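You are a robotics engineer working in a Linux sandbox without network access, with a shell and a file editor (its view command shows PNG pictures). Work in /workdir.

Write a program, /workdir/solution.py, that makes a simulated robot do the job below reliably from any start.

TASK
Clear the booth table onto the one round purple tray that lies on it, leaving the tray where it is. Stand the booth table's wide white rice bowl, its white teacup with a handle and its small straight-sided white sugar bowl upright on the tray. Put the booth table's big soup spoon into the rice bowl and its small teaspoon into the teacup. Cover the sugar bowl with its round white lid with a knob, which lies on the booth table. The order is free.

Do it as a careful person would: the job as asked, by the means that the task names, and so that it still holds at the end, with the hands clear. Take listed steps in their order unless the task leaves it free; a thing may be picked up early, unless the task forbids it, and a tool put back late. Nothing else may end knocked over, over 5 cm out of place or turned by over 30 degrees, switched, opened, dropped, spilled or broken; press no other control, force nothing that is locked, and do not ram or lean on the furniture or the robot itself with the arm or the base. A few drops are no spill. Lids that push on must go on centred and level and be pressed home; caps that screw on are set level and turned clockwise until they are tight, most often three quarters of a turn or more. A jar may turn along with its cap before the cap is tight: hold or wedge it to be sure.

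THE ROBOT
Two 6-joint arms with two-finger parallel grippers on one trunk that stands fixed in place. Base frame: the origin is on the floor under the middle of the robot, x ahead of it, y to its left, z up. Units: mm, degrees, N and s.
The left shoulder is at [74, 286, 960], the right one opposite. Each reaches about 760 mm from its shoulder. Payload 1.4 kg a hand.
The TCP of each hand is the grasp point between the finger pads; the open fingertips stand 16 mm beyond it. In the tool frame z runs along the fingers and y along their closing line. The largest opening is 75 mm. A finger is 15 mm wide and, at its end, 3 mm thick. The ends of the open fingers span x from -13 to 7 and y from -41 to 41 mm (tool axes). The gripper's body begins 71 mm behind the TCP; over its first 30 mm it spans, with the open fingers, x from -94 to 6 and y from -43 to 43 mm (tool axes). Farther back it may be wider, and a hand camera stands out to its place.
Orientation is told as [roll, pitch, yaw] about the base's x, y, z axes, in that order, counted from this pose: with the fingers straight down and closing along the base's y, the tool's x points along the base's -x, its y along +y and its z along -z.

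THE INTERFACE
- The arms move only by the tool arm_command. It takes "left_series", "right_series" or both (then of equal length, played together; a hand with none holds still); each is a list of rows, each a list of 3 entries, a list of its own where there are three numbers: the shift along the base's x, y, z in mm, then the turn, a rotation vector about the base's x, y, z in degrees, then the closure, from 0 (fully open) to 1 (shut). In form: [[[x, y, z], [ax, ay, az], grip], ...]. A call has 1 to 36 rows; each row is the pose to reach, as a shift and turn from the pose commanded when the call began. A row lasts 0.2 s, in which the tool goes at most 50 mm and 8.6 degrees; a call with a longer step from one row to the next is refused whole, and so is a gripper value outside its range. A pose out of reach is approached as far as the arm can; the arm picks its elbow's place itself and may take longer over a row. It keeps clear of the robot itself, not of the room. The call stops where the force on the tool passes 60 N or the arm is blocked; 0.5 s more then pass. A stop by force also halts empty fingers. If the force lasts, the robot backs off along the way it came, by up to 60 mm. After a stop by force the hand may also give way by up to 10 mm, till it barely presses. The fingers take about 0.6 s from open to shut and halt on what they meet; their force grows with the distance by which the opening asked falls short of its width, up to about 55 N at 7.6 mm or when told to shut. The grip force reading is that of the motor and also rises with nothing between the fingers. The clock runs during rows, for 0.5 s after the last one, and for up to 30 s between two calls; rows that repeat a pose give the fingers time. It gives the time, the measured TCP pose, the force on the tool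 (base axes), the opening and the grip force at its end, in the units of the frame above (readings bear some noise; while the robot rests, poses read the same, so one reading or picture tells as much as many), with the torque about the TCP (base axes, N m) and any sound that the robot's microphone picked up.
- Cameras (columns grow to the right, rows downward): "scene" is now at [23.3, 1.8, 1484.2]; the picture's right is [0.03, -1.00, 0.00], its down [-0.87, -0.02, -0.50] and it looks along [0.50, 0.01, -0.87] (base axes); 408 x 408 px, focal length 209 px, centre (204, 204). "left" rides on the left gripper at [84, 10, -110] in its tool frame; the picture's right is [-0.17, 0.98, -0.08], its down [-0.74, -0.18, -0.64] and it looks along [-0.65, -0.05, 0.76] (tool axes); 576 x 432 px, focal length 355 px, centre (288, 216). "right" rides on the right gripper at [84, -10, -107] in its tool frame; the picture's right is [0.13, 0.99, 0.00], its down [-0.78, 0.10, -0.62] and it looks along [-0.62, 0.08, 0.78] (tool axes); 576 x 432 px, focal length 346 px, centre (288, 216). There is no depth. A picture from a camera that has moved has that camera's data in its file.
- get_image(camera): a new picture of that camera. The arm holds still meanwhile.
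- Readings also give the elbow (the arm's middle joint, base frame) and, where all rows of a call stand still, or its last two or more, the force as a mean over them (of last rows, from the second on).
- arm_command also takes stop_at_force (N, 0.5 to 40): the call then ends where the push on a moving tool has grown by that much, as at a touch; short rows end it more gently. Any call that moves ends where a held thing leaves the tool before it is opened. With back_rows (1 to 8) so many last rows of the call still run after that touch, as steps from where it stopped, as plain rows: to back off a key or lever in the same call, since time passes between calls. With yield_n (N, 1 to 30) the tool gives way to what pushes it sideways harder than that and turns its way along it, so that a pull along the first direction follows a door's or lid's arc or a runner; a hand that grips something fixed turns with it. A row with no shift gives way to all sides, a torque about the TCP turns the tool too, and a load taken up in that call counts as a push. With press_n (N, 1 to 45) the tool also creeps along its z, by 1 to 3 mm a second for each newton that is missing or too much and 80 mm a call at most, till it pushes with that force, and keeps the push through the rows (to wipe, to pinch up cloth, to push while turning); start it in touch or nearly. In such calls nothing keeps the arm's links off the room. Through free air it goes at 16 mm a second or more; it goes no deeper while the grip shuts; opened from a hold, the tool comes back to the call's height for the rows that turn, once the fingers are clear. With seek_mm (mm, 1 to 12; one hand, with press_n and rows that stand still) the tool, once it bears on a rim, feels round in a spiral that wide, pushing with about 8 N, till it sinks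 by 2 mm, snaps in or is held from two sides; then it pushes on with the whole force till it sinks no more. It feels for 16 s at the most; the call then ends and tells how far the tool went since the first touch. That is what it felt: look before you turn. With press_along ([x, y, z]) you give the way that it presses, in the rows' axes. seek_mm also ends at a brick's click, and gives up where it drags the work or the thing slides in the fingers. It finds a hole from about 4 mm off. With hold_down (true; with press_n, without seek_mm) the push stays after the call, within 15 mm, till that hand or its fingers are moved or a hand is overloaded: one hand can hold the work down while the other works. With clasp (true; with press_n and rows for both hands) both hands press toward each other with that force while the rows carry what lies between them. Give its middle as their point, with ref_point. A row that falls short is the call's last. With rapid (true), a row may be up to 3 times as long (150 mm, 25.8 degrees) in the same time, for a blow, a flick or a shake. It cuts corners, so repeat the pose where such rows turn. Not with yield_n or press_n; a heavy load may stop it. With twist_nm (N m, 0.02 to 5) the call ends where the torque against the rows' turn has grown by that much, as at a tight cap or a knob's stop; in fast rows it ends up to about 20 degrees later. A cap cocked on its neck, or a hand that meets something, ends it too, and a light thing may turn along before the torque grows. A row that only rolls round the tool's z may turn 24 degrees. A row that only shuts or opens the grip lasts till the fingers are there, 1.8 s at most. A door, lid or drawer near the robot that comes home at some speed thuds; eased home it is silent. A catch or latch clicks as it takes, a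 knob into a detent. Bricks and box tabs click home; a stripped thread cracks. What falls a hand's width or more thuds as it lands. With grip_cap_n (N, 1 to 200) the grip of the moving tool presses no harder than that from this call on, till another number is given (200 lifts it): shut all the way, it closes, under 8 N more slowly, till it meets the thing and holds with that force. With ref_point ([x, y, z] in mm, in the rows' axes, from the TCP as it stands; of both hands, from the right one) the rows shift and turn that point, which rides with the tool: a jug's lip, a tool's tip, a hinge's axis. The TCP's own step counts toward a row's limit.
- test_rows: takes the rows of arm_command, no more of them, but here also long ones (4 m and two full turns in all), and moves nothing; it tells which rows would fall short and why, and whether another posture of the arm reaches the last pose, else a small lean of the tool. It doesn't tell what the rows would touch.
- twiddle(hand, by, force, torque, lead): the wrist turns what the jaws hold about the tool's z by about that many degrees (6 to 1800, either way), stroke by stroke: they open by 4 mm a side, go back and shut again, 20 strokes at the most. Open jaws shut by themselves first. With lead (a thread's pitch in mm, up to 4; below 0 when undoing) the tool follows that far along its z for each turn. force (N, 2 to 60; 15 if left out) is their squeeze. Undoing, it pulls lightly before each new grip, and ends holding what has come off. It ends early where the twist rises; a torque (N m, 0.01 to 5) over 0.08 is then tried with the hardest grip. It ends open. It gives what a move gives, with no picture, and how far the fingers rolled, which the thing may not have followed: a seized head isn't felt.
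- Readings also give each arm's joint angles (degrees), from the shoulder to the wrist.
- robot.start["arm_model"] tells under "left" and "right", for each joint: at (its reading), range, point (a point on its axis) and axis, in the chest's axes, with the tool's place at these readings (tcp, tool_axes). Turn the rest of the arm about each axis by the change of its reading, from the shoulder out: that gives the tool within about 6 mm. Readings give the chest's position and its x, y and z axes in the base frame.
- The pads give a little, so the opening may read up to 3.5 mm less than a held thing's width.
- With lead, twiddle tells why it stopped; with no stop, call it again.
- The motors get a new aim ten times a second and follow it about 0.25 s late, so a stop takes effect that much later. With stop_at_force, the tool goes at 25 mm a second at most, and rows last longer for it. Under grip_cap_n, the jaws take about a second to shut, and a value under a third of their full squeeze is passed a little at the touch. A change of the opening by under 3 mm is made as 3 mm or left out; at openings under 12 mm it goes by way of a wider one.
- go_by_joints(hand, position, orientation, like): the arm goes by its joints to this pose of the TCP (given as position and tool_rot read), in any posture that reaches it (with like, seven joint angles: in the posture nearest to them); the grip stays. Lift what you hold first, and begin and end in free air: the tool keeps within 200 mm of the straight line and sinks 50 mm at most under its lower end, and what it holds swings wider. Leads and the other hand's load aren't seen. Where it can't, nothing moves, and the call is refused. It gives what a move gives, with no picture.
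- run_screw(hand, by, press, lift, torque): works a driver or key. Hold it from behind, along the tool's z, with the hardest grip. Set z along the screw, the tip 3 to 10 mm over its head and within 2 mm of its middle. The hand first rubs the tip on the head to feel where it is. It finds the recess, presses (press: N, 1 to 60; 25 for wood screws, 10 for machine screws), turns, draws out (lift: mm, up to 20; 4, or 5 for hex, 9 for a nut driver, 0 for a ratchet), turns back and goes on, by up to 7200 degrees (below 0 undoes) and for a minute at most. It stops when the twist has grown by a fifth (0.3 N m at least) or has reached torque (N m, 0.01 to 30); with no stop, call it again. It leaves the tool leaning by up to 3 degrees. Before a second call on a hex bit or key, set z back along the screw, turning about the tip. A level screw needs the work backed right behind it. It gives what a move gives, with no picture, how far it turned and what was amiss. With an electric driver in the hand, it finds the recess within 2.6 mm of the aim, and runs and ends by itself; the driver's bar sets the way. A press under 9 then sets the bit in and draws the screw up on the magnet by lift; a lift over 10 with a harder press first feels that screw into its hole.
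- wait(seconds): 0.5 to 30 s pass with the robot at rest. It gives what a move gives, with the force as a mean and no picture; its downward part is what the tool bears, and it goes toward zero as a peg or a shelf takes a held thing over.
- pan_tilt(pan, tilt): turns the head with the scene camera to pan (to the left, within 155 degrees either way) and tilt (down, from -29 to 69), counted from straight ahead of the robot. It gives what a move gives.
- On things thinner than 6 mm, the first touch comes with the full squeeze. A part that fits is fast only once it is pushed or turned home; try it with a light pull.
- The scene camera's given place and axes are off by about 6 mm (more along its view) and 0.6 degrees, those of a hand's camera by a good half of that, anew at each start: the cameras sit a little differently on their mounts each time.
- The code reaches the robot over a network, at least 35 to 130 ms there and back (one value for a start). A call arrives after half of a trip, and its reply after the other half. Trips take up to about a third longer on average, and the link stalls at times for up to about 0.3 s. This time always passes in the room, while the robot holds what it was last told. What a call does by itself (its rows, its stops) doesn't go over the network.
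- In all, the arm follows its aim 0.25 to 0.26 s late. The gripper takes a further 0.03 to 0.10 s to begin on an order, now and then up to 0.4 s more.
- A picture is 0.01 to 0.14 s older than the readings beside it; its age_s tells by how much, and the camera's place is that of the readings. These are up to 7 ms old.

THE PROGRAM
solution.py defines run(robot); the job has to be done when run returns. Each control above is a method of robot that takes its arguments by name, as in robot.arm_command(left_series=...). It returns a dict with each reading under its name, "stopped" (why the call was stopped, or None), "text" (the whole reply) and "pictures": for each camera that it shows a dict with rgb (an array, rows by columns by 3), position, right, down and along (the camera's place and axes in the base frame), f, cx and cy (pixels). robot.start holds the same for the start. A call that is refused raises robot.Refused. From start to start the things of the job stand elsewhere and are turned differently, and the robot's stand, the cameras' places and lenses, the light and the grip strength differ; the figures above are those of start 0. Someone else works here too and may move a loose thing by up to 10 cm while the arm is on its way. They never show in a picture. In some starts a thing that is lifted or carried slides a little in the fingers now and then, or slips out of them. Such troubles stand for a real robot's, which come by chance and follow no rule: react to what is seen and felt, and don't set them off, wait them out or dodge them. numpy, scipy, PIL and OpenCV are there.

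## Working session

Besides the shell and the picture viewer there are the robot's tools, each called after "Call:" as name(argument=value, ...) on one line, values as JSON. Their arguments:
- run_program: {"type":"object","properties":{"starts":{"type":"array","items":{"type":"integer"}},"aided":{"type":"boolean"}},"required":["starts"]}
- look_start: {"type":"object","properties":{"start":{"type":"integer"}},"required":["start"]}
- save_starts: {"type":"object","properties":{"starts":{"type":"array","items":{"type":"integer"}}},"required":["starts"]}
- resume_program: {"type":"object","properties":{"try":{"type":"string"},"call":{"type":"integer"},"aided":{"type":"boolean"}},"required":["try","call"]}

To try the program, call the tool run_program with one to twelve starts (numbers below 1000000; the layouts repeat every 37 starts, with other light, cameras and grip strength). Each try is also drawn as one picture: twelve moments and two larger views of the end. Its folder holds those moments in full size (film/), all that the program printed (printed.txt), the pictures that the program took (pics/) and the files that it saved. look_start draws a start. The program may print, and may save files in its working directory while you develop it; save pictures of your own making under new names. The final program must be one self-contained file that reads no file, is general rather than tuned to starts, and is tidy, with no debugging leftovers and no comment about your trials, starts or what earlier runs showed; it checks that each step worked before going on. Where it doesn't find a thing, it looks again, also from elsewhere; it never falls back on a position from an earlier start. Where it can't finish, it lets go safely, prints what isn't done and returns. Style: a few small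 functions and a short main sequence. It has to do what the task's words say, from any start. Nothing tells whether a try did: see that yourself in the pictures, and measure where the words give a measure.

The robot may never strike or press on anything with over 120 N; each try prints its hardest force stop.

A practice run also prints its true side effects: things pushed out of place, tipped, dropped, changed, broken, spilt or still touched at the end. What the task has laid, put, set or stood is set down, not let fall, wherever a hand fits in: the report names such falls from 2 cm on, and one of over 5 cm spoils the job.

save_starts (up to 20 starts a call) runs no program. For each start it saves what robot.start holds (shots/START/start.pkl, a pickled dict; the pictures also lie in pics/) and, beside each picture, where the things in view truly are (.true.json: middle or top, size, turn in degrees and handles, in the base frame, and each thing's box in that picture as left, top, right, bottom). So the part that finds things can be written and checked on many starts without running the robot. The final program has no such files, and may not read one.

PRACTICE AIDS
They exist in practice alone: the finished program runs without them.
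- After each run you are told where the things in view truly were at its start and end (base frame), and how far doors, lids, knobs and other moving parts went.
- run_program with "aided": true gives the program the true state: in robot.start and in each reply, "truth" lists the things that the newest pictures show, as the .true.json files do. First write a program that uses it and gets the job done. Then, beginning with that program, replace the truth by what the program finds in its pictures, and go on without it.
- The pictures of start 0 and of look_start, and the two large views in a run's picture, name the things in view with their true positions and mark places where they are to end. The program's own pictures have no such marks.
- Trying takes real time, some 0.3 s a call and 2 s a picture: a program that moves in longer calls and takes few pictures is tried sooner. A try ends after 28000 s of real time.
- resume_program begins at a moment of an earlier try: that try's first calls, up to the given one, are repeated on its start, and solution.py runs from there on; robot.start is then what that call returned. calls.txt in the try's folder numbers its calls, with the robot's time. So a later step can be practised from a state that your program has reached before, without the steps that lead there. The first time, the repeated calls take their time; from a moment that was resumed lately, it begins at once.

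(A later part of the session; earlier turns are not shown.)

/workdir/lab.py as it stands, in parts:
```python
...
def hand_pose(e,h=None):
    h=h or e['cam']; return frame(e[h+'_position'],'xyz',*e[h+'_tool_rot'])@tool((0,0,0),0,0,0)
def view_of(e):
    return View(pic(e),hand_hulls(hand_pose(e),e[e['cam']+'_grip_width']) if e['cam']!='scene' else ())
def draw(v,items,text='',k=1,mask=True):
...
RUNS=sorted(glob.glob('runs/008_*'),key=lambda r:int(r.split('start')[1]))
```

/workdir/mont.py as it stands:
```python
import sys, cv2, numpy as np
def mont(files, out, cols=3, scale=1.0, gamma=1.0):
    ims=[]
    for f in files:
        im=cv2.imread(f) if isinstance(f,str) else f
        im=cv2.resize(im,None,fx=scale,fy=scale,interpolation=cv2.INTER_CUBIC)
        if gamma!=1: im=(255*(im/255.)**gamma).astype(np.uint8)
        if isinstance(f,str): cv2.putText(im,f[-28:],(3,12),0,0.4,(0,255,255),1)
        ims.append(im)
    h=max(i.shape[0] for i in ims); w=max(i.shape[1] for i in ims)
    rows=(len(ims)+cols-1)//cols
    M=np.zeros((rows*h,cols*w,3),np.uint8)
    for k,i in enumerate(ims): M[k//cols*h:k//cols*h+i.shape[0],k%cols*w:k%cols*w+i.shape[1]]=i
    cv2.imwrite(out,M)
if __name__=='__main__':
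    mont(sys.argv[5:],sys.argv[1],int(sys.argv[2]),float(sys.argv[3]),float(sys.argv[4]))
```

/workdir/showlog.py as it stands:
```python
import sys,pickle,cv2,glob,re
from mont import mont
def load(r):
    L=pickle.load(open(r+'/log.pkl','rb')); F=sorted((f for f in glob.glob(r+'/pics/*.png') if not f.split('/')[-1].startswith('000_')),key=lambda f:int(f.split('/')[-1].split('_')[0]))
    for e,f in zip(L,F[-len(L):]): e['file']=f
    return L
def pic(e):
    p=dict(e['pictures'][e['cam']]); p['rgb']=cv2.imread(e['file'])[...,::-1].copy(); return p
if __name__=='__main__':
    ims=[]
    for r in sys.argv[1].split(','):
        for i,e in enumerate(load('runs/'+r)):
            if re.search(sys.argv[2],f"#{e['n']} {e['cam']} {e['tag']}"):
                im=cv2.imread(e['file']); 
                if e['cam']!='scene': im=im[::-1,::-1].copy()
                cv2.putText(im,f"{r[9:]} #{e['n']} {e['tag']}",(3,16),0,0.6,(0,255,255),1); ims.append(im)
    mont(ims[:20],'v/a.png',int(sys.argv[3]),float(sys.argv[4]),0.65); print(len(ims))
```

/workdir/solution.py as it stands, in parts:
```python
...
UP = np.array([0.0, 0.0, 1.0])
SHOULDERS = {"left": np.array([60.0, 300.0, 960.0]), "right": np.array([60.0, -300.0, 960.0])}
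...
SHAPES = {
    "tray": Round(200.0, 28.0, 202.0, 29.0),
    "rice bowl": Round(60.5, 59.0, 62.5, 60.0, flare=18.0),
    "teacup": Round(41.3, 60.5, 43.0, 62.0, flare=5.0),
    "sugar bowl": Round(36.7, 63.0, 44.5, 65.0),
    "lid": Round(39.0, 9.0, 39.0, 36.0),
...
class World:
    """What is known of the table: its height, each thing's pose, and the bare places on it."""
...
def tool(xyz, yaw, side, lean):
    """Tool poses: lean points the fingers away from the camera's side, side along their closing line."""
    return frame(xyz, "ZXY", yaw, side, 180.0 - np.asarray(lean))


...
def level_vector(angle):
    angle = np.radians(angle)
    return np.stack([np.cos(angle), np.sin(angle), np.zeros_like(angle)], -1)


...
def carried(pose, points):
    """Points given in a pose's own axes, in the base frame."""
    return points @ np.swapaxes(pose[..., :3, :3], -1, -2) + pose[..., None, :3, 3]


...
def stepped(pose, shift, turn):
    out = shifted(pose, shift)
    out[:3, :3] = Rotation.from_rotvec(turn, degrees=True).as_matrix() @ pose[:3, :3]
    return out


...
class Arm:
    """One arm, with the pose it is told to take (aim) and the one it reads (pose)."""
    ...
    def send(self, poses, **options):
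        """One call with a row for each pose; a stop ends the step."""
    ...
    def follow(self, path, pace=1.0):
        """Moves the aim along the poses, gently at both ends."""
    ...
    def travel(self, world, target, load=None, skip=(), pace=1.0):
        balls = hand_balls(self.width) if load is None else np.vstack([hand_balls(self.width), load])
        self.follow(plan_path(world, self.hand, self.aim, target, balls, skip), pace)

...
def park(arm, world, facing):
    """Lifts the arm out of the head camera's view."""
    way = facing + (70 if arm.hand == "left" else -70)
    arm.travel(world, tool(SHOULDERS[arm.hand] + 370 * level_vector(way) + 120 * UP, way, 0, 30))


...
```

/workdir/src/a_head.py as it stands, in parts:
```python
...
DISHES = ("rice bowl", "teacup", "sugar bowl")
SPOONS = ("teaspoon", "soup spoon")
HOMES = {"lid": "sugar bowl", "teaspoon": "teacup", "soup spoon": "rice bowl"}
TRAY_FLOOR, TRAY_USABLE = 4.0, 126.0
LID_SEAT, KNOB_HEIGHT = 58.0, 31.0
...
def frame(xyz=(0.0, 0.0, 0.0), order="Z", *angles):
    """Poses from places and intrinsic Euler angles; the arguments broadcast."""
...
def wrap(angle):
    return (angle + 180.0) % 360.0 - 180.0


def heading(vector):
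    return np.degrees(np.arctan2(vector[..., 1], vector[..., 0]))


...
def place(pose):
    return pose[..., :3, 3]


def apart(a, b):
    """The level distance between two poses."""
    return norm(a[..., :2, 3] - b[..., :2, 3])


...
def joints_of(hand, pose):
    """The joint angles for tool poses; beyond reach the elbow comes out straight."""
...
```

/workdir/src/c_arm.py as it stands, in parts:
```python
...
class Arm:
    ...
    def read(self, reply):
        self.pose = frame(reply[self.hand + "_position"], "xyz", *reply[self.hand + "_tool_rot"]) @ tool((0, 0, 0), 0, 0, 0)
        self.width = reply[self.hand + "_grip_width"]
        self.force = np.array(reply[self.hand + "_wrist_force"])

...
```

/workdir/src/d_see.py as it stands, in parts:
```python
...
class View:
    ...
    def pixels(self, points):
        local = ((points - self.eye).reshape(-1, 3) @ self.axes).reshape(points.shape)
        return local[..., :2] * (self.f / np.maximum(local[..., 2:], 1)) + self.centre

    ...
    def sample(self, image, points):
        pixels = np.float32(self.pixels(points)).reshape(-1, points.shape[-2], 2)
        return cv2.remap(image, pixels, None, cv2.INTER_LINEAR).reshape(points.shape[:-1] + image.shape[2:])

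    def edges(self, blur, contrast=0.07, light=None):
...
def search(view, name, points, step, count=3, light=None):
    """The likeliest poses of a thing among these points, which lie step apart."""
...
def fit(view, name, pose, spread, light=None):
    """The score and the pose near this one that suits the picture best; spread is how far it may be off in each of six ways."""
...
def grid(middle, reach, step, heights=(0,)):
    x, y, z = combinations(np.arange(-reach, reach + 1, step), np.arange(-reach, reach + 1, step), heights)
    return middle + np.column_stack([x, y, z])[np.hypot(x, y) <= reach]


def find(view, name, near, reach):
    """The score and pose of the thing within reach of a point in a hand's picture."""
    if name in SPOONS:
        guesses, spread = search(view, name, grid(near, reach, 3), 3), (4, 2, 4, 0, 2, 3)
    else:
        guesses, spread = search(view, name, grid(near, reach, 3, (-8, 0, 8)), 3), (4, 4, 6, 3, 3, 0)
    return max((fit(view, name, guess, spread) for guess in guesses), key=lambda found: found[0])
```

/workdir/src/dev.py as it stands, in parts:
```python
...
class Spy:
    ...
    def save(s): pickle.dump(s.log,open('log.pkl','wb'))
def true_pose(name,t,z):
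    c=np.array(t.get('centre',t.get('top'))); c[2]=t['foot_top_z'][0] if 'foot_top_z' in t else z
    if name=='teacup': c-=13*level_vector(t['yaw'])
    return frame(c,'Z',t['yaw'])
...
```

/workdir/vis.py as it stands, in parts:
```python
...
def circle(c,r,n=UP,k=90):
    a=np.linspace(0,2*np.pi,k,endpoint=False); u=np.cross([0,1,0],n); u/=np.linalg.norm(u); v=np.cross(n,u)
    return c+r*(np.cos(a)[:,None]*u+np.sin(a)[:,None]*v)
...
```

View /workdir/v/a.png

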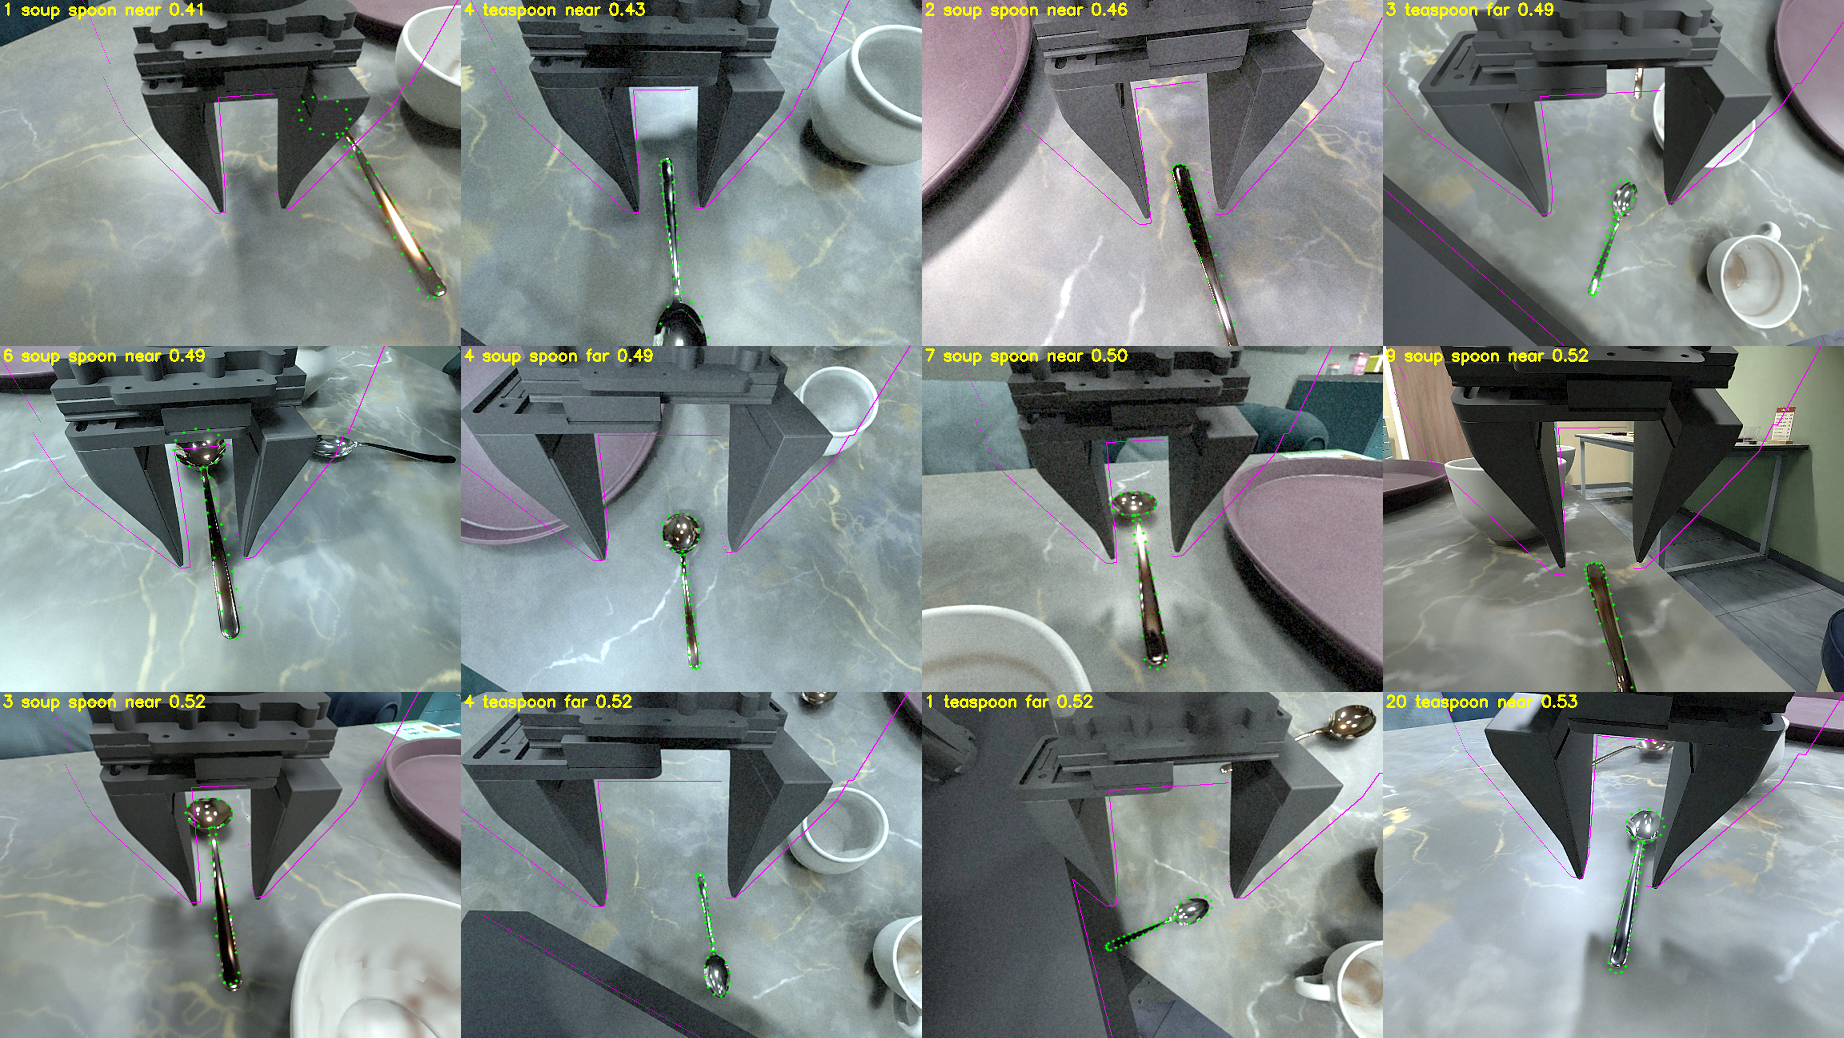

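```bash
cd /workdir && cat >> src/d_see.py <<'E'


def find_tray(view):
    """The pose of the purple tray within the robot's reach, or None."""
    purple = np.log(view.rgb) @ (0.7, -1.0, 0.3)
    points = grid(np.array([300.0, 0.0, TABLE_HEIGHT]), 900, 15, (-40, 0, 40))
    tint = view.sample(np.float32(ndimage.median_filter(purple, 9) - np.median(purple)), points[None])[0]
    if tint.max() < 0.12:
        return None
    guesses = search(view, "tray", points[tint > 0.1], 15, light=purple)
    score, pose = max((fit(view, "tray", guess, (8, 8, 30, 0, 0, 0), purple) for guess in guesses), key=lambda found: found[0])
    return (score, tint.max(), pose) if score > 0.4 else None


def find_on_table(view, name, tray, count):
    """The likeliest scores and poses of a thing around the tray, in the head's picture."""
    stands_out = np.abs(view.light - ndimage.median_filter(view.light, 25))
    points = grid(place(tray), 760, 5)
    busy = view.sample(ndimage.maximum_filter(ndimage.gaussian_filter(stands_out, 0.7), 2 if name in SPOONS else 25), points[:, None])[:, 0]
    spread = (4, 2, 0, 0, 0, 3) if name in SPOONS else (3, 3, 0, 0, 0, 0)
    found = [fit(view, name, guess, spread) for guess in search(view, name, points[busy > 0.15], 5, count)]
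    return sorted(found, key=lambda found: -found[0])
E
sed -i 's/^TRAY_FLOOR, TRAY_USABLE = 4.0, 126.0/TABLE_HEIGHT, TRAY_FLOOR, TRAY_USABLE = 750.0, 4.0, 126.0/' src/a_head.py
python3 - <<'E'
s=open('/workdir/src/d_see.py').read()
s=s.replace('''        pixels = np.float32(self.pixels(points)).reshape(-1, points.shape[-2], 2)
        return cv2.remap(image, pixels, None, cv2.INTER_LINEAR).reshape(points.shape[:-1] + image.shape[2:])
''','''        pixels = np.float32(self.pixels(points)).reshape(1, -1, 2)
        parts = [cv2.remap(image, pixels[:, k:k + 30000], None, cv2.INTER_LINEAR) for k in range(0, pixels.shape[1], 30000)]
        return np.hstack(parts).reshape(points.shape[:-1] + image.shape[2:])
''')
open('/workdir/src/d_see.py','w').write(s)
E
cat > t_scene.py <<'E'
from lab import *
ims=[]
for r in RUNS:
    e=load(r)[0]; v=view_of(e); t=time.time(); z=e['T']['teacup']['foot_top_z'][0]
    s,tint,P=find_tray(v); off=place(P)-place(true_pose('tray',e['T']['tray'],z)); print(r[14:],'tray %.2f %.2f'%(s,tint),off,'%.1fs'%(time.time()-t)); items=[('tray',P,(0,255,0))]
    for n in DISHES+tuple(HOMES):
        t=time.time(); F=find_on_table(v,n,P,5)
        T=true_pose(n,e['T'][n],z) if n in e['T'] else frame()
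        k=int(np.argmin([apart(T,p) for s,p in F]))
        print('   %-10s'%n,' '.join(('[%.2f]' if apart(T,p)<35 else '%.2f')%s for s,p in F),place(F[k][1])-place(T)-off,'yaw %.0f'%wrap(heading(F[k][1][:3,0])-heading(T[:3,0])) if n in SPOONS else '','%.1fs'%(time.time()-t))
        items.append((n,F[0][1],(0,255,0) if n!='teaspoon' else (0,0,255)))
    ims.append(draw(v,items,r[14:],2)[200:650,100:700])
mont(ims,'v/a.png',3,1)
E
python3 t_scene.py
```

```text
1 tray 0.66 0.26 [ -0.2 -10.5 -17.6] 0.5s
   rice bowl  [0.62] 0.28 0.24 0.23 0.22 [6.  3.1 0. ]  1.7s
   teacup     [0.74] 0.35 0.32 0.31 0.29 [0.4 2.1 0. ]  1.8s
   sugar bowl [0.72] 0.41 0.38 0.37 0.33 [ 4.9 -3.2  0. ]  1.8s
   lid        [0.71] 0.60 0.46 0.43 0.41 [ 2.9 -4.2  0. ]  1.6s
   teaspoon   0.64 0.60 0.56 0.55 0.55 [ 709.  -311.5    0. ] yaw 39 4.6s
   soup spoon 0.67 0.57 0.56 0.52 0.52 [570.   89.3   0. ] yaw -113 4.6s
2 tray 0.71 0.32 [ -2.2   2.1 -22.8] 0.5s
   rice bowl  [0.63] 0.34 0.29 0.27 0.25 [11.2 -7.   0. ]  1.9s
   teacup     [0.68] 0.40 0.36 [0.35] 0.35 [ 6.2 -3.5  0. ]  1.9s
   sugar bowl [0.69] 0.40 0.37 0.37 0.35 [6.8 0.1 0. ]  1.8s
   lid        [0.69] 0.56 0.54 0.49 0.45 [ 7.3 -6.3 -1. ]  1.6s
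   teaspoon   0.62 0.61 0.61 0.60 0.56 [815.   89.4   0. ] yaw 89 4.9s
   soup spoon 0.61 0.55 0.55 0.55 0.51 [411.7  58.5   0. ] yaw -175 5.0s
3 tray 0.67 0.30 [  1.8  -2.7 -20.3] 0.5s
   rice bowl  [0.65] 0.32 0.31 0.25 0.23 [10.3  8.2  0. ]  1.7s
   teacup     [0.73] 0.40 0.32 0.29 0.28 [5.9 5.7 0. ]  1.7s
   sugar bowl [0.72] 0.40 0.35 0.35 0.34 [ 5.1 -1.8  0. ]  1.7s
   lid        [0.68] 0.61 0.50 0.47 0.46 [ 1.8 -1.8  0. ]  1.5s
   teaspoon   0.63 0.62 0.60 0.55 0.54 [677.1 234.2   0. ] yaw -108 4.0s
   soup spoon 0.65 0.56 0.54 0.52 0.51 [ 543.2 -143.5    0. ] yaw 115 4.1s
4 tray 0.66 0.28 [ -6.   -0.9 -25.1] 0.5s
   rice bowl  [0.63] 0.31 0.28 0.27 0.26 [ 6.4 -5.7  0. ]  1.7s
   teacup     [0.65] 0.62 0.41 0.38 0.38 [-0.   1.5  0. ]  1.7s
   sugar bowl [0.67] 0.40 0.38 0.37 0.35 [3.5 6.  0. ]  1.7s
   lid        [0.67] 0.60 0.45 0.45 0.44 [ 2.3 -6.7 -1. ]  1.5s
   teaspoon   0.63 0.61 0.58 0.55 0.54 [ 709.3 -150.7    0. ] yaw 95 4.3s
   soup spoon 0.66 [0.61] 0.57 0.55 0.54 [ 5.4 10.3  0. ] yaw 5 4.4s
6 tray 0.70 0.33 [ 9.4  8.6 -5. ] 0.4s
   rice bowl  [0.63] 0.30 0.28 0.27 0.25 [ 4.3 -2.   0. ]  1.7s
   teacup     [0.74] 0.39 0.37 0.35 0.34 [ 2.3 -0.9  0. ]  1.7s
   sugar bowl [0.74] 0.37 0.36 0.34 0.32 [ 0.7 -0.1  0. ]  1.7s
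   lid        [0.64] 0.58 0.47 0.45 0.42 [ 2.7 -1.5 -1. ]  1.5s
   teaspoon   0.63 0.63 0.58 0.56 0.53 [ 638.4 -106.2    0. ] yaw 132 4.5s
   soup spoon 0.65 0.58 0.56 0.51 0.48 [564.4 164.    0. ] yaw -48 4.4s
7 tray 0.63 0.26 [15.  16.1 -8.4] 0.5s
   rice bowl  [0.57] 0.34 0.30 0.29 0.27 [ 6.2 -6.7  0. ]  1.7s
   teacup     0.52 [0.50] 0.41 0.40 0.34 [ 3.4 -0.9  0. ]  1.7s
   sugar bowl [0.76] 0.41 0.40 0.37 0.36 [ 1. -4.  0.]  1.8s
   lid        [0.62] 0.61 0.48 0.47 0.46 [10.6 -9.  -1. ]  1.6s
   teaspoon   0.63 0.60 0.58 0.56 0.54 [ 679.1 -254.3    0. ] yaw -148 4.5s
   soup spoon 0.65 0.60 0.57 0.57 0.54 [ 287.8 -332.8    0. ] yaw 32 4.5s
9 tray 0.65 0.25 [-6.2  8.2  4.7] 0.4s
   rice bowl  [0.52] 0.34 0.33 0.31 0.27 [14.  3.  0.]  1.8s
   teacup     [0.70] 0.52 0.40 0.36 0.35 [7.1 1.2 0. ]  1.7s
   sugar bowl [0.78] 0.42 0.39 0.37 0.36 [ 5.  -1.8  0. ]  1.7s
   lid        0.61 [0.59] 0.49 0.46 0.46 [18.6  7.6 -1. ]  1.6s
   teaspoon   0.63 0.62 0.62 0.61 0.61 [135.9 425.9   0. ] yaw 30 4.9s
   soup spoon 0.62 0.61 0.59 0.58 0.58 [417.7 523.6   0. ] yaw 170 4.9s
10 tray 0.65 0.25 [18.1  6.9 -9.5] 0.5s
   rice bowl  [0.60] 0.35 0.33 0.33 0.32 [ 2.5 -4.4  0. ]  1.8s
   teacup     [0.53] 0.44 0.39 0.36 0.36 [1.7 0.2 0. ]  1.8s
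   sugar bowl [0.70] 0.41 0.41 0.40 0.39 [-2.8 -1.9  0. ]  1.8s
   lid        [0.66] 0.66 0.64 0.63 0.45 [ 0.5 -3.5  0. ]  1.6s
   teaspoon   0.63 0.60 0.59 0.57 0.54 [ 729.3 -285.7    0. ] yaw 95 5.1s
   soup spoon 0.62 0.55 0.53 0.53 0.53 [ 375.1 -416.8    0. ] yaw -40 5.2s
13 tray 0.68 0.25 [  3.1 -14.  -20. ] 0.5s
   rice bowl  [0.65] 0.29 0.27 0.26 0.26 [ 5.3 -3.4  0. ]  1.7s
   teacup     [0.72] 0.57 0.33 0.32 0.29 [0.5 0.8 0. ]  1.7s
   sugar bowl [0.70] 0.38 0.35 0.34 0.34 [2.1 4.8 0. ]  1.7s
   lid        [0.64] 0.60 0.48 0.48 0.46 [ 2.7 -5.3 -1. ]  1.5s
   teaspoon   0.63 0.60 0.55 0.55 0.54 [718.3 -44.8   0. ] yaw -27 4.3s
   soup spoon 0.65 0.57 0.56 0.56 0.49 [352.2 215.9   0. ] yaw 49 4.2s
15 tray 0.67 0.30 [ 14.1 -11.8 -24.7] 0.5s
   rice bowl  [0.61] 0.35 0.32 0.32 0.31 [ 2.5 -7.8  0. ]  1.8s
   teacup     [0.69] 0.39 0.38 0.36 0.34 [5.4 1.  0. ]  1.8s
   sugar bowl [0.77] 0.41 0.37 0.36 0.32 [ 2.9 -0.3  0. ]  1.9s
   lid        [0.67] 0.60 0.52 0.51 0.47 [-1.  -5.6  0. ]  1.7s
   teaspoon   0.63 0.61 0.61 0.59 0.56 [-100.8 -758.6    0. ] yaw 125 6.1s
   soup spoon 0.65 0.65 0.60 0.52 0.51 [ 217.4 -517.1    0. ] yaw -95 5.9s
20 tray 0.63 0.27 [  3.9 -16.1  -3.5] 0.5s
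   rice bowl  [0.31] 0.30 0.28 0.28 0.27 [ 2.6 -8.5  0. ]  1.7s
   teacup     0.66 [0.64] 0.42 0.40 0.38 [ 2.2 -0.7  0. ]  1.7s
   sugar bowl [0.70] 0.40 0.38 0.38 0.37 [4.9 0.9 0. ]  1.7s
   lid        0.60 0.59 0.54 0.47 0.47 [ -91.5 -326.     0. ]  1.6s
   teaspoon   0.65 0.64 0.63 0.63 0.61 [ 332.2 -659.8    0. ] yaw -68 5.3s
   soup spoon 0.64 0.63 0.61 0.61 0.58 [ 142.2 -581.6    0. ] yaw -33 5.4s
26 tray 0.66 0.27 [ 5.1  2.4 -6.1] 0.5s
   rice bowl  [0.59] 0.33 0.31 0.29 0.29 [10.  -3.9  0. ]  1.8s
   teacup     [0.69] 0.54 0.48 0.37 0.34 [ 1.6 -1.3  0. ]  1.8s
   sugar bowl [0.74] 0.42 0.40 0.35 0.33 [ 3.  -6.3  0. ]  1.7s
   lid        [0.66] 0.61 0.53 0.49 0.49 [ 6.6 -9.3  0. ]  1.6s
   teaspoon   0.64 0.61 0.57 0.57 0.56 [ 376.3 -716.4    0. ] yaw -66 5.1s
   soup spoon 0.65 0.58 0.57 0.56 0.56 [ 207.6 -397.1    0. ] yaw 16 4.9s
```

View /workdir/v/a.png

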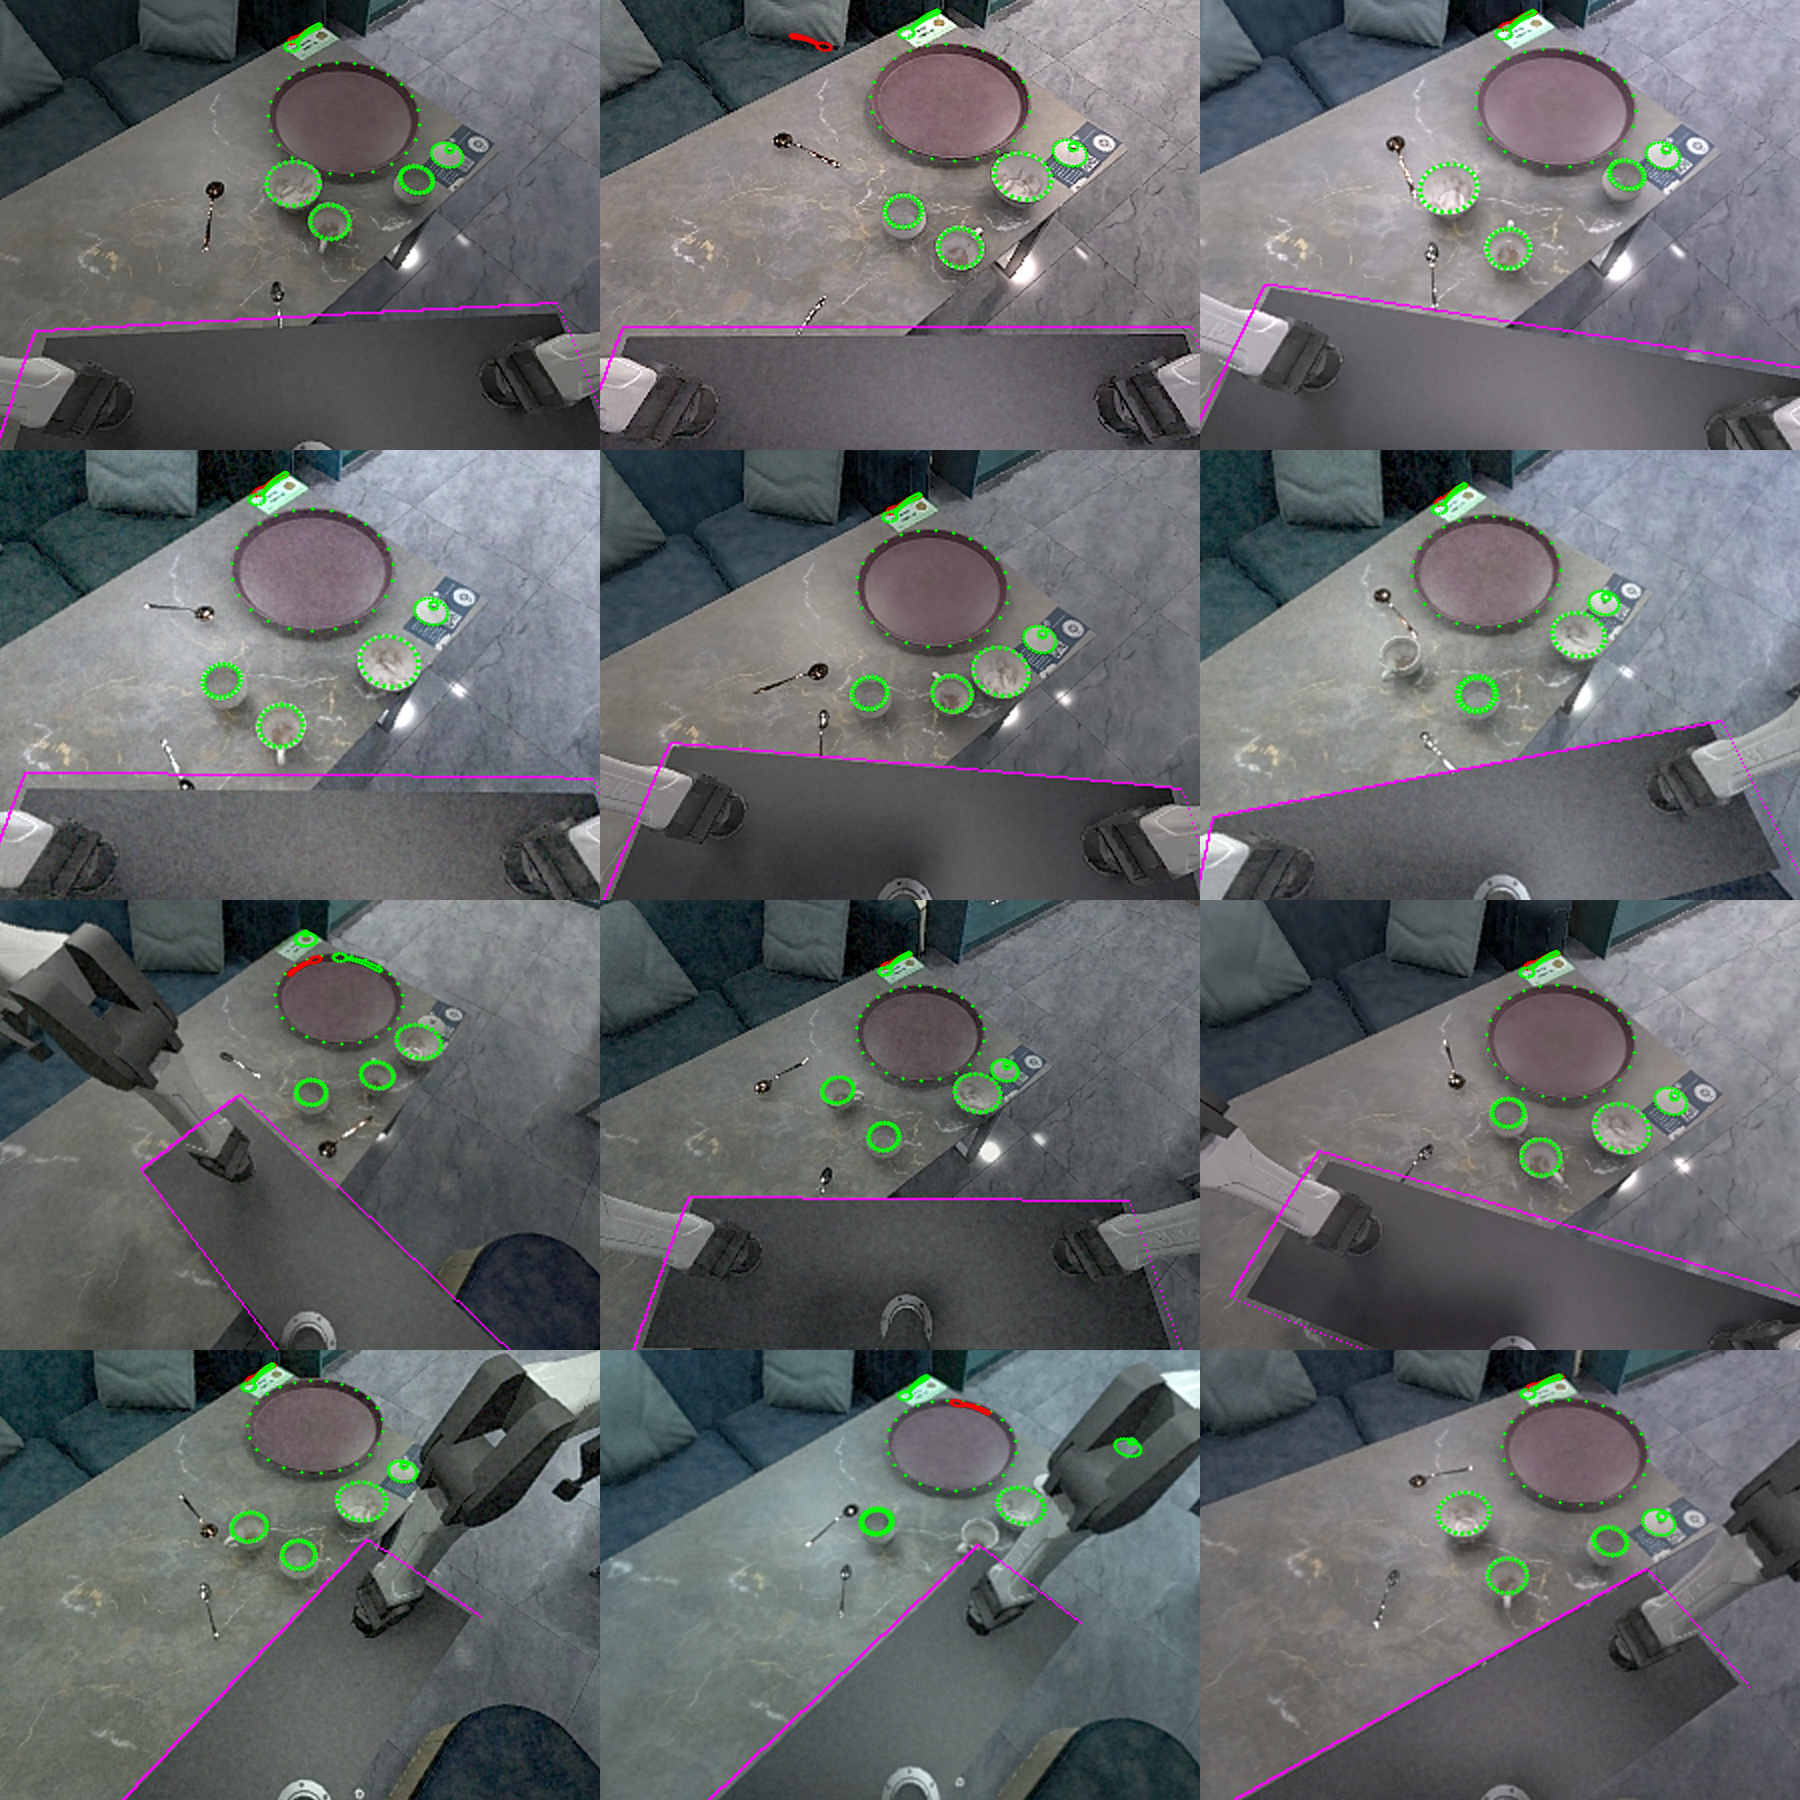

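```bash
cd /workdir && cat > e5.py <<'E'
def main(robot):
    rng=np.random.default_rng(1)
    arms={h:Arm(robot,h) for h in SHOULDERS}; D=[]
    for a in arms.values(): park(a,World(990),0)
    for h,r,lean,yaw in (('right',600,40,0),('left',480,15,30)):
        a=arms[h]; way=20 if h=='right' else -25
        T=tool(SHOULDERS[h]*(1,1,0)+r*level_vector(way)+900*UP,way+yaw,0,lean)
        a.travel(World(800),T); D.append((h,a.aim,a.pose))
        for k in range(45):
            if k%15==14: a.send([a.aim]*3)
            else: a.follow(stepped(a.aim,rng.normal(0,(2,6)[k%3==0],3),rng.normal(0,(0.2,1)[k%3==0],3))[None],0.4)
            D.append((h,a.aim,a.pose))
        park(a,World(800),0)
    pickle.dump(D,open('fr.pkl','wb'))
    print({h:[j['range'] for j in (m['joints'] if 'joints' in m else m)] for h,m in robot.start['arm_model'].items() if h in SHOULDERS})
E
cat src/{a_head,b_plan,c_arm,dev}.py e5.py > solution.py
cat > q.py <<'E'
from lab import *
A=[];B=[]
for r in RUNS:
    R={}
    for e in load(r):
        if e['cam']=='scene' or 'spoon' in e['tag']: continue
        n,k=e['tag'].rsplit(' ',1); T=true_pose(n,e['T'][n],0); v=view_of(e)
        s,P=find(v,n,place(T)+(0,0,3),24); c=carried(P,SHAPES[n].height*UP[None])[0]-SHAPES[n].height*UP; tcp=place(hand_pose(e))-SHAPES[n].height*UP
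        c2=tcp+Rotation.from_rotvec(np.cross(P[:3,2],UP)).apply(c-tcp); R[n,k]=(c-place(T),c2-place(T))
        if k=='near': A.append(R[n,'far'][0]-R[n,k][0]); B.append(R[n,'far'][1]-R[n,k][1])
for X in (A,B): X=np.array(X); print(X.mean(0),X.std(0))
E
python3 q.py
```

```text
[0.1 1.2 3. ] [3.7 4.3 3.9]
[0.5 0.7 3.1] [6.3 5.9 4.2]
```

Call:
run_program(starts=[0,2,41], aided=true)

```text
start 0: the program crashed; ended at 0 s after 0 calls; force stops 0; side effects: none; picture: runs/009_start0/film.png
truly, at the start (base frame, mm): used rice bowl middle [500.0, -204.0, 779.0], turned -30.0 degrees; tray top [746.0, -49.0, 753.0], turned 61.0 degrees; used teacup middle [350.0, -115.0, 780.0], turned 103.0 degrees; sugar bowl middle [444.0, 28.0, 782.0], turned 61.0 degrees; sugar bowl lid middle [596.0, -339.0, 768.0], turned 43.0 degrees; used soup spoon middle [543.0, 274.0, 759.0], turned -132.0 degrees; teaspoon middle [264.0, 190.0, 757.0], turned -174.0 degrees; ordering sticker middle [599.0, -369.0, 750.0], turned -42.0 degrees
truly, at the end (base frame, mm): used rice bowl middle [500.0, -204.0, 779.0], turned -30.0 degrees; tray top [746.0, -49.0, 753.0], turned 61.0 degrees; used teacup middle [350.0, -115.0, 780.0], turned 103.0 degrees; sugar bowl middle [444.0, 28.0, 782.0], turned 61.0 degrees; sugar bowl lid middle [596.0, -339.0, 768.0], turned 43.0 degrees; used soup spoon middle [543.0, 274.0, 759.0], turned -132.0 degrees; teaspoon middle [264.0, 190.0, 757.0], turned -174.0 degrees; ordering sticker middle [599.0, -369.0, 750.0], turned -42.0 degrees
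Traceback (most recent call last):
KeyError: 'run'

start 2: the program crashed; ended at 0 s after 0 calls; force stops 0; side effects: none; picture: runs/009_start2/film.png
truly, at the start (base frame, mm): used rice bowl middle [496.0, -242.0, 782.0], turned 135.0 degrees; tray top [772.0, -111.0, 756.0], turned 21.0 degrees; used teacup middle [342.0, -109.0, 783.0], turned -46.0 degrees; sugar bowl middle [411.0, 6.0, 785.0], turned 30.0 degrees; sugar bowl lid middle [599.0, -382.0, 771.0], turned 39.0 degrees; used soup spoon middle [606.0, 233.0, 761.0], turned 64.0 degrees; teaspoon middle [198.0, 188.0, 759.0], turned 153.0 degrees
truly, at the end (base frame, mm): used rice bowl middle [496.0, -242.0, 782.0], turned 135.0 degrees; tray top [772.0, -111.0, 756.0], turned 21.0 degrees; used teacup middle [342.0, -109.0, 783.0], turned -46.0 degrees; sugar bowl middle [411.0, 6.0, 785.0], turned 30.0 degrees; sugar bowl lid middle [599.0, -382.0, 771.0], turned 39.0 degrees; used soup spoon middle [606.0, 233.0, 761.0], turned 64.0 degrees; teaspoon middle [198.0, 188.0, 759.0], turned 153.0 degrees
Traceback (most recent call last):
KeyError: 'run'

start 41: the program crashed; ended at 0 s after 0 calls; force stops 0; side effects: none; picture: runs/009_start41/film.png
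truly, at the start (base frame, mm): used rice bowl middle [426.0, -157.0, 770.0], turned 37.0 degrees; tray top [727.0, -4.0, 744.0], turned 34.0 degrees; used teacup middle [277.0, 53.0, 771.0], turned -179.0 degrees; sugar bowl middle [378.0, 170.0, 773.0], turned 1.0 degrees; sugar bowl lid middle [594.0, -280.0, 759.0], turned 46.0 degrees; used soup spoon middle [591.0, 306.0, 749.0], turned -103.0 degrees; teaspoon middle [224.0, 247.0, 747.0], turned -146.0 degrees; ordering sticker middle [598.0, -310.0, 740.0], turned -38.0 degrees
truly, at the end (base frame, mm): used rice bowl middle [426.0, -157.0, 770.0], turned 37.0 degrees; tray top [727.0, -4.0, 744.0], turned 34.0 degrees; used teacup middle [277.0, 53.0, 771.0], turned -179.0 degrees; sugar bowl middle [378.0, 170.0, 773.0], turned 1.0 degrees; sugar bowl lid middle [594.0, -280.0, 759.0], turned 46.0 degrees; used soup spoon middle [591.0, 306.0, 749.0], turned -103.0 degrees; teaspoon middle [224.0, 247.0, 747.0], turned -146.0 degrees; ordering sticker middle [598.0, -310.0, 740.0], turned -38.0 degrees
Traceback (most recent call last):
KeyError: 'run'
```

```bash
cd /workdir && cat >> src/dev.py <<'E'
_run=globals().get('run')
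def run(robot):
    global SPY
    SPY=Spy(robot)
    try: globals().get('main',_run)(SPY)
    finally: SPY.save()
E
cat src/{a_head,b_plan,c_arm,dev}.py e5.py > solution.py; python3 -c "
import pickle; d=pickle.load(open('shots/0/start.pkl','rb')); print(d['arm_model']['left'])"
```

```text
{'at': [44.09, 17.21, 0.0, 79.3, 83.14, 89.64, 43.96], 'range': [[-148.0, 173.0], [-88.0, 118.0], [0.0, 0.0], [2.0, 175.0], [-88.0, 88.0], [2.0, 178.0], [-118.0, 118.0]], 'point': [[60.0, 300.0, -40.9], [74.3, 286.1, 0.0], [74.3, 286.1, 0.0], [130.4, 231.7, 252.2], [310.1, 57.6, 284.0], [338.9, 29.8, 210.3], [310.5, 57.0, 174.7]], 'axis': [[0.0, 0.0, -1.0], [0.6958, 0.7182, 0.0], [0.0, 0.0, 0.0], [0.6958, 0.7182, 0.0], [0.6958, 0.7182, 0.0], [0.7182, -0.6958, 0.0061], [-0.0001, 0.0087, 1.0]], 'slides': [False, False, False, False, False, False, False], 'tcp': [266.5, 56.0, 43.7], 'tool_axes': [[-1.0, 0.0023, -0.0001], [0.0023, 1.0, -0.0087], [0.0001, -0.0087, -1.0]]}
```

Call:
run_program(starts=[0,2,41], aided=true)

```text
start 0: the program crashed; ended at 113 s after 96 calls; force stops 0; side effects: none; picture: runs/010_start0/film.png
truly, at the start (base frame, mm): used rice bowl middle [500.0, -204.0, 779.0], turned -30.0 degrees; tray top [746.0, -49.0, 753.0], turned 61.0 degrees; used teacup middle [350.0, -115.0, 780.0], turned 103.0 degrees; sugar bowl middle [444.0, 28.0, 782.0], turned 61.0 degrees; sugar bowl lid middle [596.0, -339.0, 768.0], turned 43.0 degrees; used soup spoon middle [543.0, 274.0, 759.0], turned -132.0 degrees; teaspoon middle [264.0, 190.0, 757.0], turned -174.0 degrees; ordering sticker middle [599.0, -369.0, 750.0], turned -42.0 degrees
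truly, at the end (base frame, mm): used rice bowl middle [500.0, -204.0, 779.0], turned -30.0 degrees; tray top [746.0, -49.0, 753.0], turned 61.0 degrees; used teacup middle [350.0, -115.0, 780.0], turned 103.0 degrees; sugar bowl middle [444.0, 28.0, 782.0], turned 61.0 degrees; sugar bowl lid middle [596.0, -339.0, 768.0], turned 43.0 degrees; used soup spoon middle [543.0, 274.0, 759.0], turned -132.0 degrees; teaspoon middle [264.0, 190.0, 757.0], turned -174.0 degrees
Traceback (most recent call last):
  File "solution.py", line 537, in run
    try: globals().get('main',_run)(SPY)
         ~~~~~~~~~~~~~~~~~~~~~~~~~~^^^^^
  File "solution.py", line 553, in main
    print({h:[j['range'] for j in (m['joints'] if 'joints' in m else m)] for h,m in robot.start['arm_model'].items() if h in SHOULDERS})
              ~^^^^^^^^^
TypeError: string indices must be integers, not 'str'

start 2: the program crashed; ended at 108 s after 96 calls; force stops 0; side effects: none; picture: runs/010_start2/film.png
truly, at the start (base frame, mm): used rice bowl middle [496.0, -242.0, 782.0], turned 135.0 degrees; tray top [772.0, -111.0, 756.0], turned 21.0 degrees; used teacup middle [342.0, -109.0, 783.0], turned -46.0 degrees; sugar bowl middle [411.0, 6.0, 785.0], turned 30.0 degrees; sugar bowl lid middle [599.0, -382.0, 771.0], turned 39.0 degrees; used soup spoon middle [606.0, 233.0, 761.0], turned 64.0 degrees; teaspoon middle [198.0, 188.0, 759.0], turned 153.0 degrees
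truly, at the end (base frame, mm): used rice bowl middle [496.0, -242.0, 782.0], turned 135.0 degrees; tray top [772.0, -111.0, 756.0], turned 21.0 degrees; used teacup middle [342.0, -109.0, 783.0], turned -46.0 degrees; sugar bowl middle [411.0, 6.0, 785.0], turned 30.0 degrees; sugar bowl lid middle [599.0, -382.0, 771.0], turned 39.0 degrees; used soup spoon middle [606.0, 233.0, 761.0], turned 64.0 degrees; teaspoon middle [198.0, 188.0, 759.0], turned 153.0 degrees
Traceback (most recent call last):
  File "solution.py", line 537, in run
    try: globals().get('main',_run)(SPY)
         ~~~~~~~~~~~~~~~~~~~~~~~~~~^^^^^
  File "solution.py", line 553, in main
    print({h:[j['range'] for j in (m['joints'] if 'joints' in m else m)] for h,m in robot.start['arm_model'].items() if h in SHOULDERS})
              ~^^^^^^^^^
TypeError: string indices must be integers, not 'str'

start 41: the program crashed; ended at 111 s after 96 calls; force stops 0; side effects: none; picture: runs/010_start41/film.png
truly, at the start (base frame, mm): used rice bowl middle [426.0, -157.0, 770.0], turned 37.0 degrees; tray top [727.0, -4.0, 744.0], turned 34.0 degrees; used teacup middle [277.0, 53.0, 771.0], turned -179.0 degrees; sugar bowl middle [378.0, 170.0, 773.0], turned 1.0 degrees; sugar bowl lid middle [594.0, -280.0, 759.0], turned 46.0 degrees; used soup spoon middle [591.0, 306.0, 749.0], turned -103.0 degrees; teaspoon middle [224.0, 247.0, 747.0], turned -146.0 degrees; ordering sticker middle [598.0, -310.0, 740.0], turned -38.0 degrees
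truly, at the end (base frame, mm): used rice bowl middle [426.0, -157.0, 770.0], turned 37.0 degrees; tray top [727.0, -4.0, 744.0], turned 34.0 degrees; used teacup middle [277.0, 53.0, 771.0], turned -179.0 degrees; sugar bowl middle [378.0, 170.0, 773.0], turned 1.0 degrees; sugar bowl lid middle [594.0, -280.0, 759.0], turned 46.0 degrees; used soup spoon middle [591.0, 306.0, 749.0], turned -103.0 degrees; teaspoon middle [224.0, 247.0, 747.0], turned -146.0 degrees
Traceback (most recent call last):
  File "solution.py", line 537, in run
    try: globals().get('main',_run)(SPY)
         ~~~~~~~~~~~~~~~~~~~~~~~~~~^^^^^
  File "solution.py", line 553, in main
    print({h:[j['range'] for j in (m['joints'] if 'joints' in m else m)] for h,m in robot.start['arm_model'].items() if h in SHOULDERS})
              ~^^^^^^^^^
TypeError: string indices must be integers, not 'str'
```

```bash
cd /workdir && cat > q.py <<'E'
from lab import *
np.set_printoptions(precision=2)
ims=[]
for s in (0,2,41):
    D=pickle.load(open(f'runs/010_start{s}/fr.pkl','rb'))
    for h in SHOULDERS:
        A=np.array([joints_of(h,a) for g,a,p in D if g==h]); Q=np.array([joints_of(h,p) for g,a,p in D if g==h])
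        for j in range(6):
            im=np.full((200,300,3),255,np.uint8); cv2.rectangle(im,(0,0),(299,199),(0,0,0))
            for g in (-1,-.5,0,.5,1): cv2.line(im,(0,int(100-g*60)),(300,int(100-g*60)),(200,200,200)); cv2.line(im,(int(150+g*60),0),(int(150+g*60),200),(200,200,200))
            for dq,e in zip(np.diff(Q[:,j]),(A-Q)[1:,j]): cv2.circle(im,(int(150+np.clip(dq,-2.4,2.4)*60),int(100-e*60)),2,(200,0,0),-1)
            cv2.putText(im,f'{s} {h} j{j}',(3,14),0,0.5,(0,0,0)); ims.append(im)
mont(ims,'v/a.png',6)
E
python3 q.py
```

```text
(no output)
```

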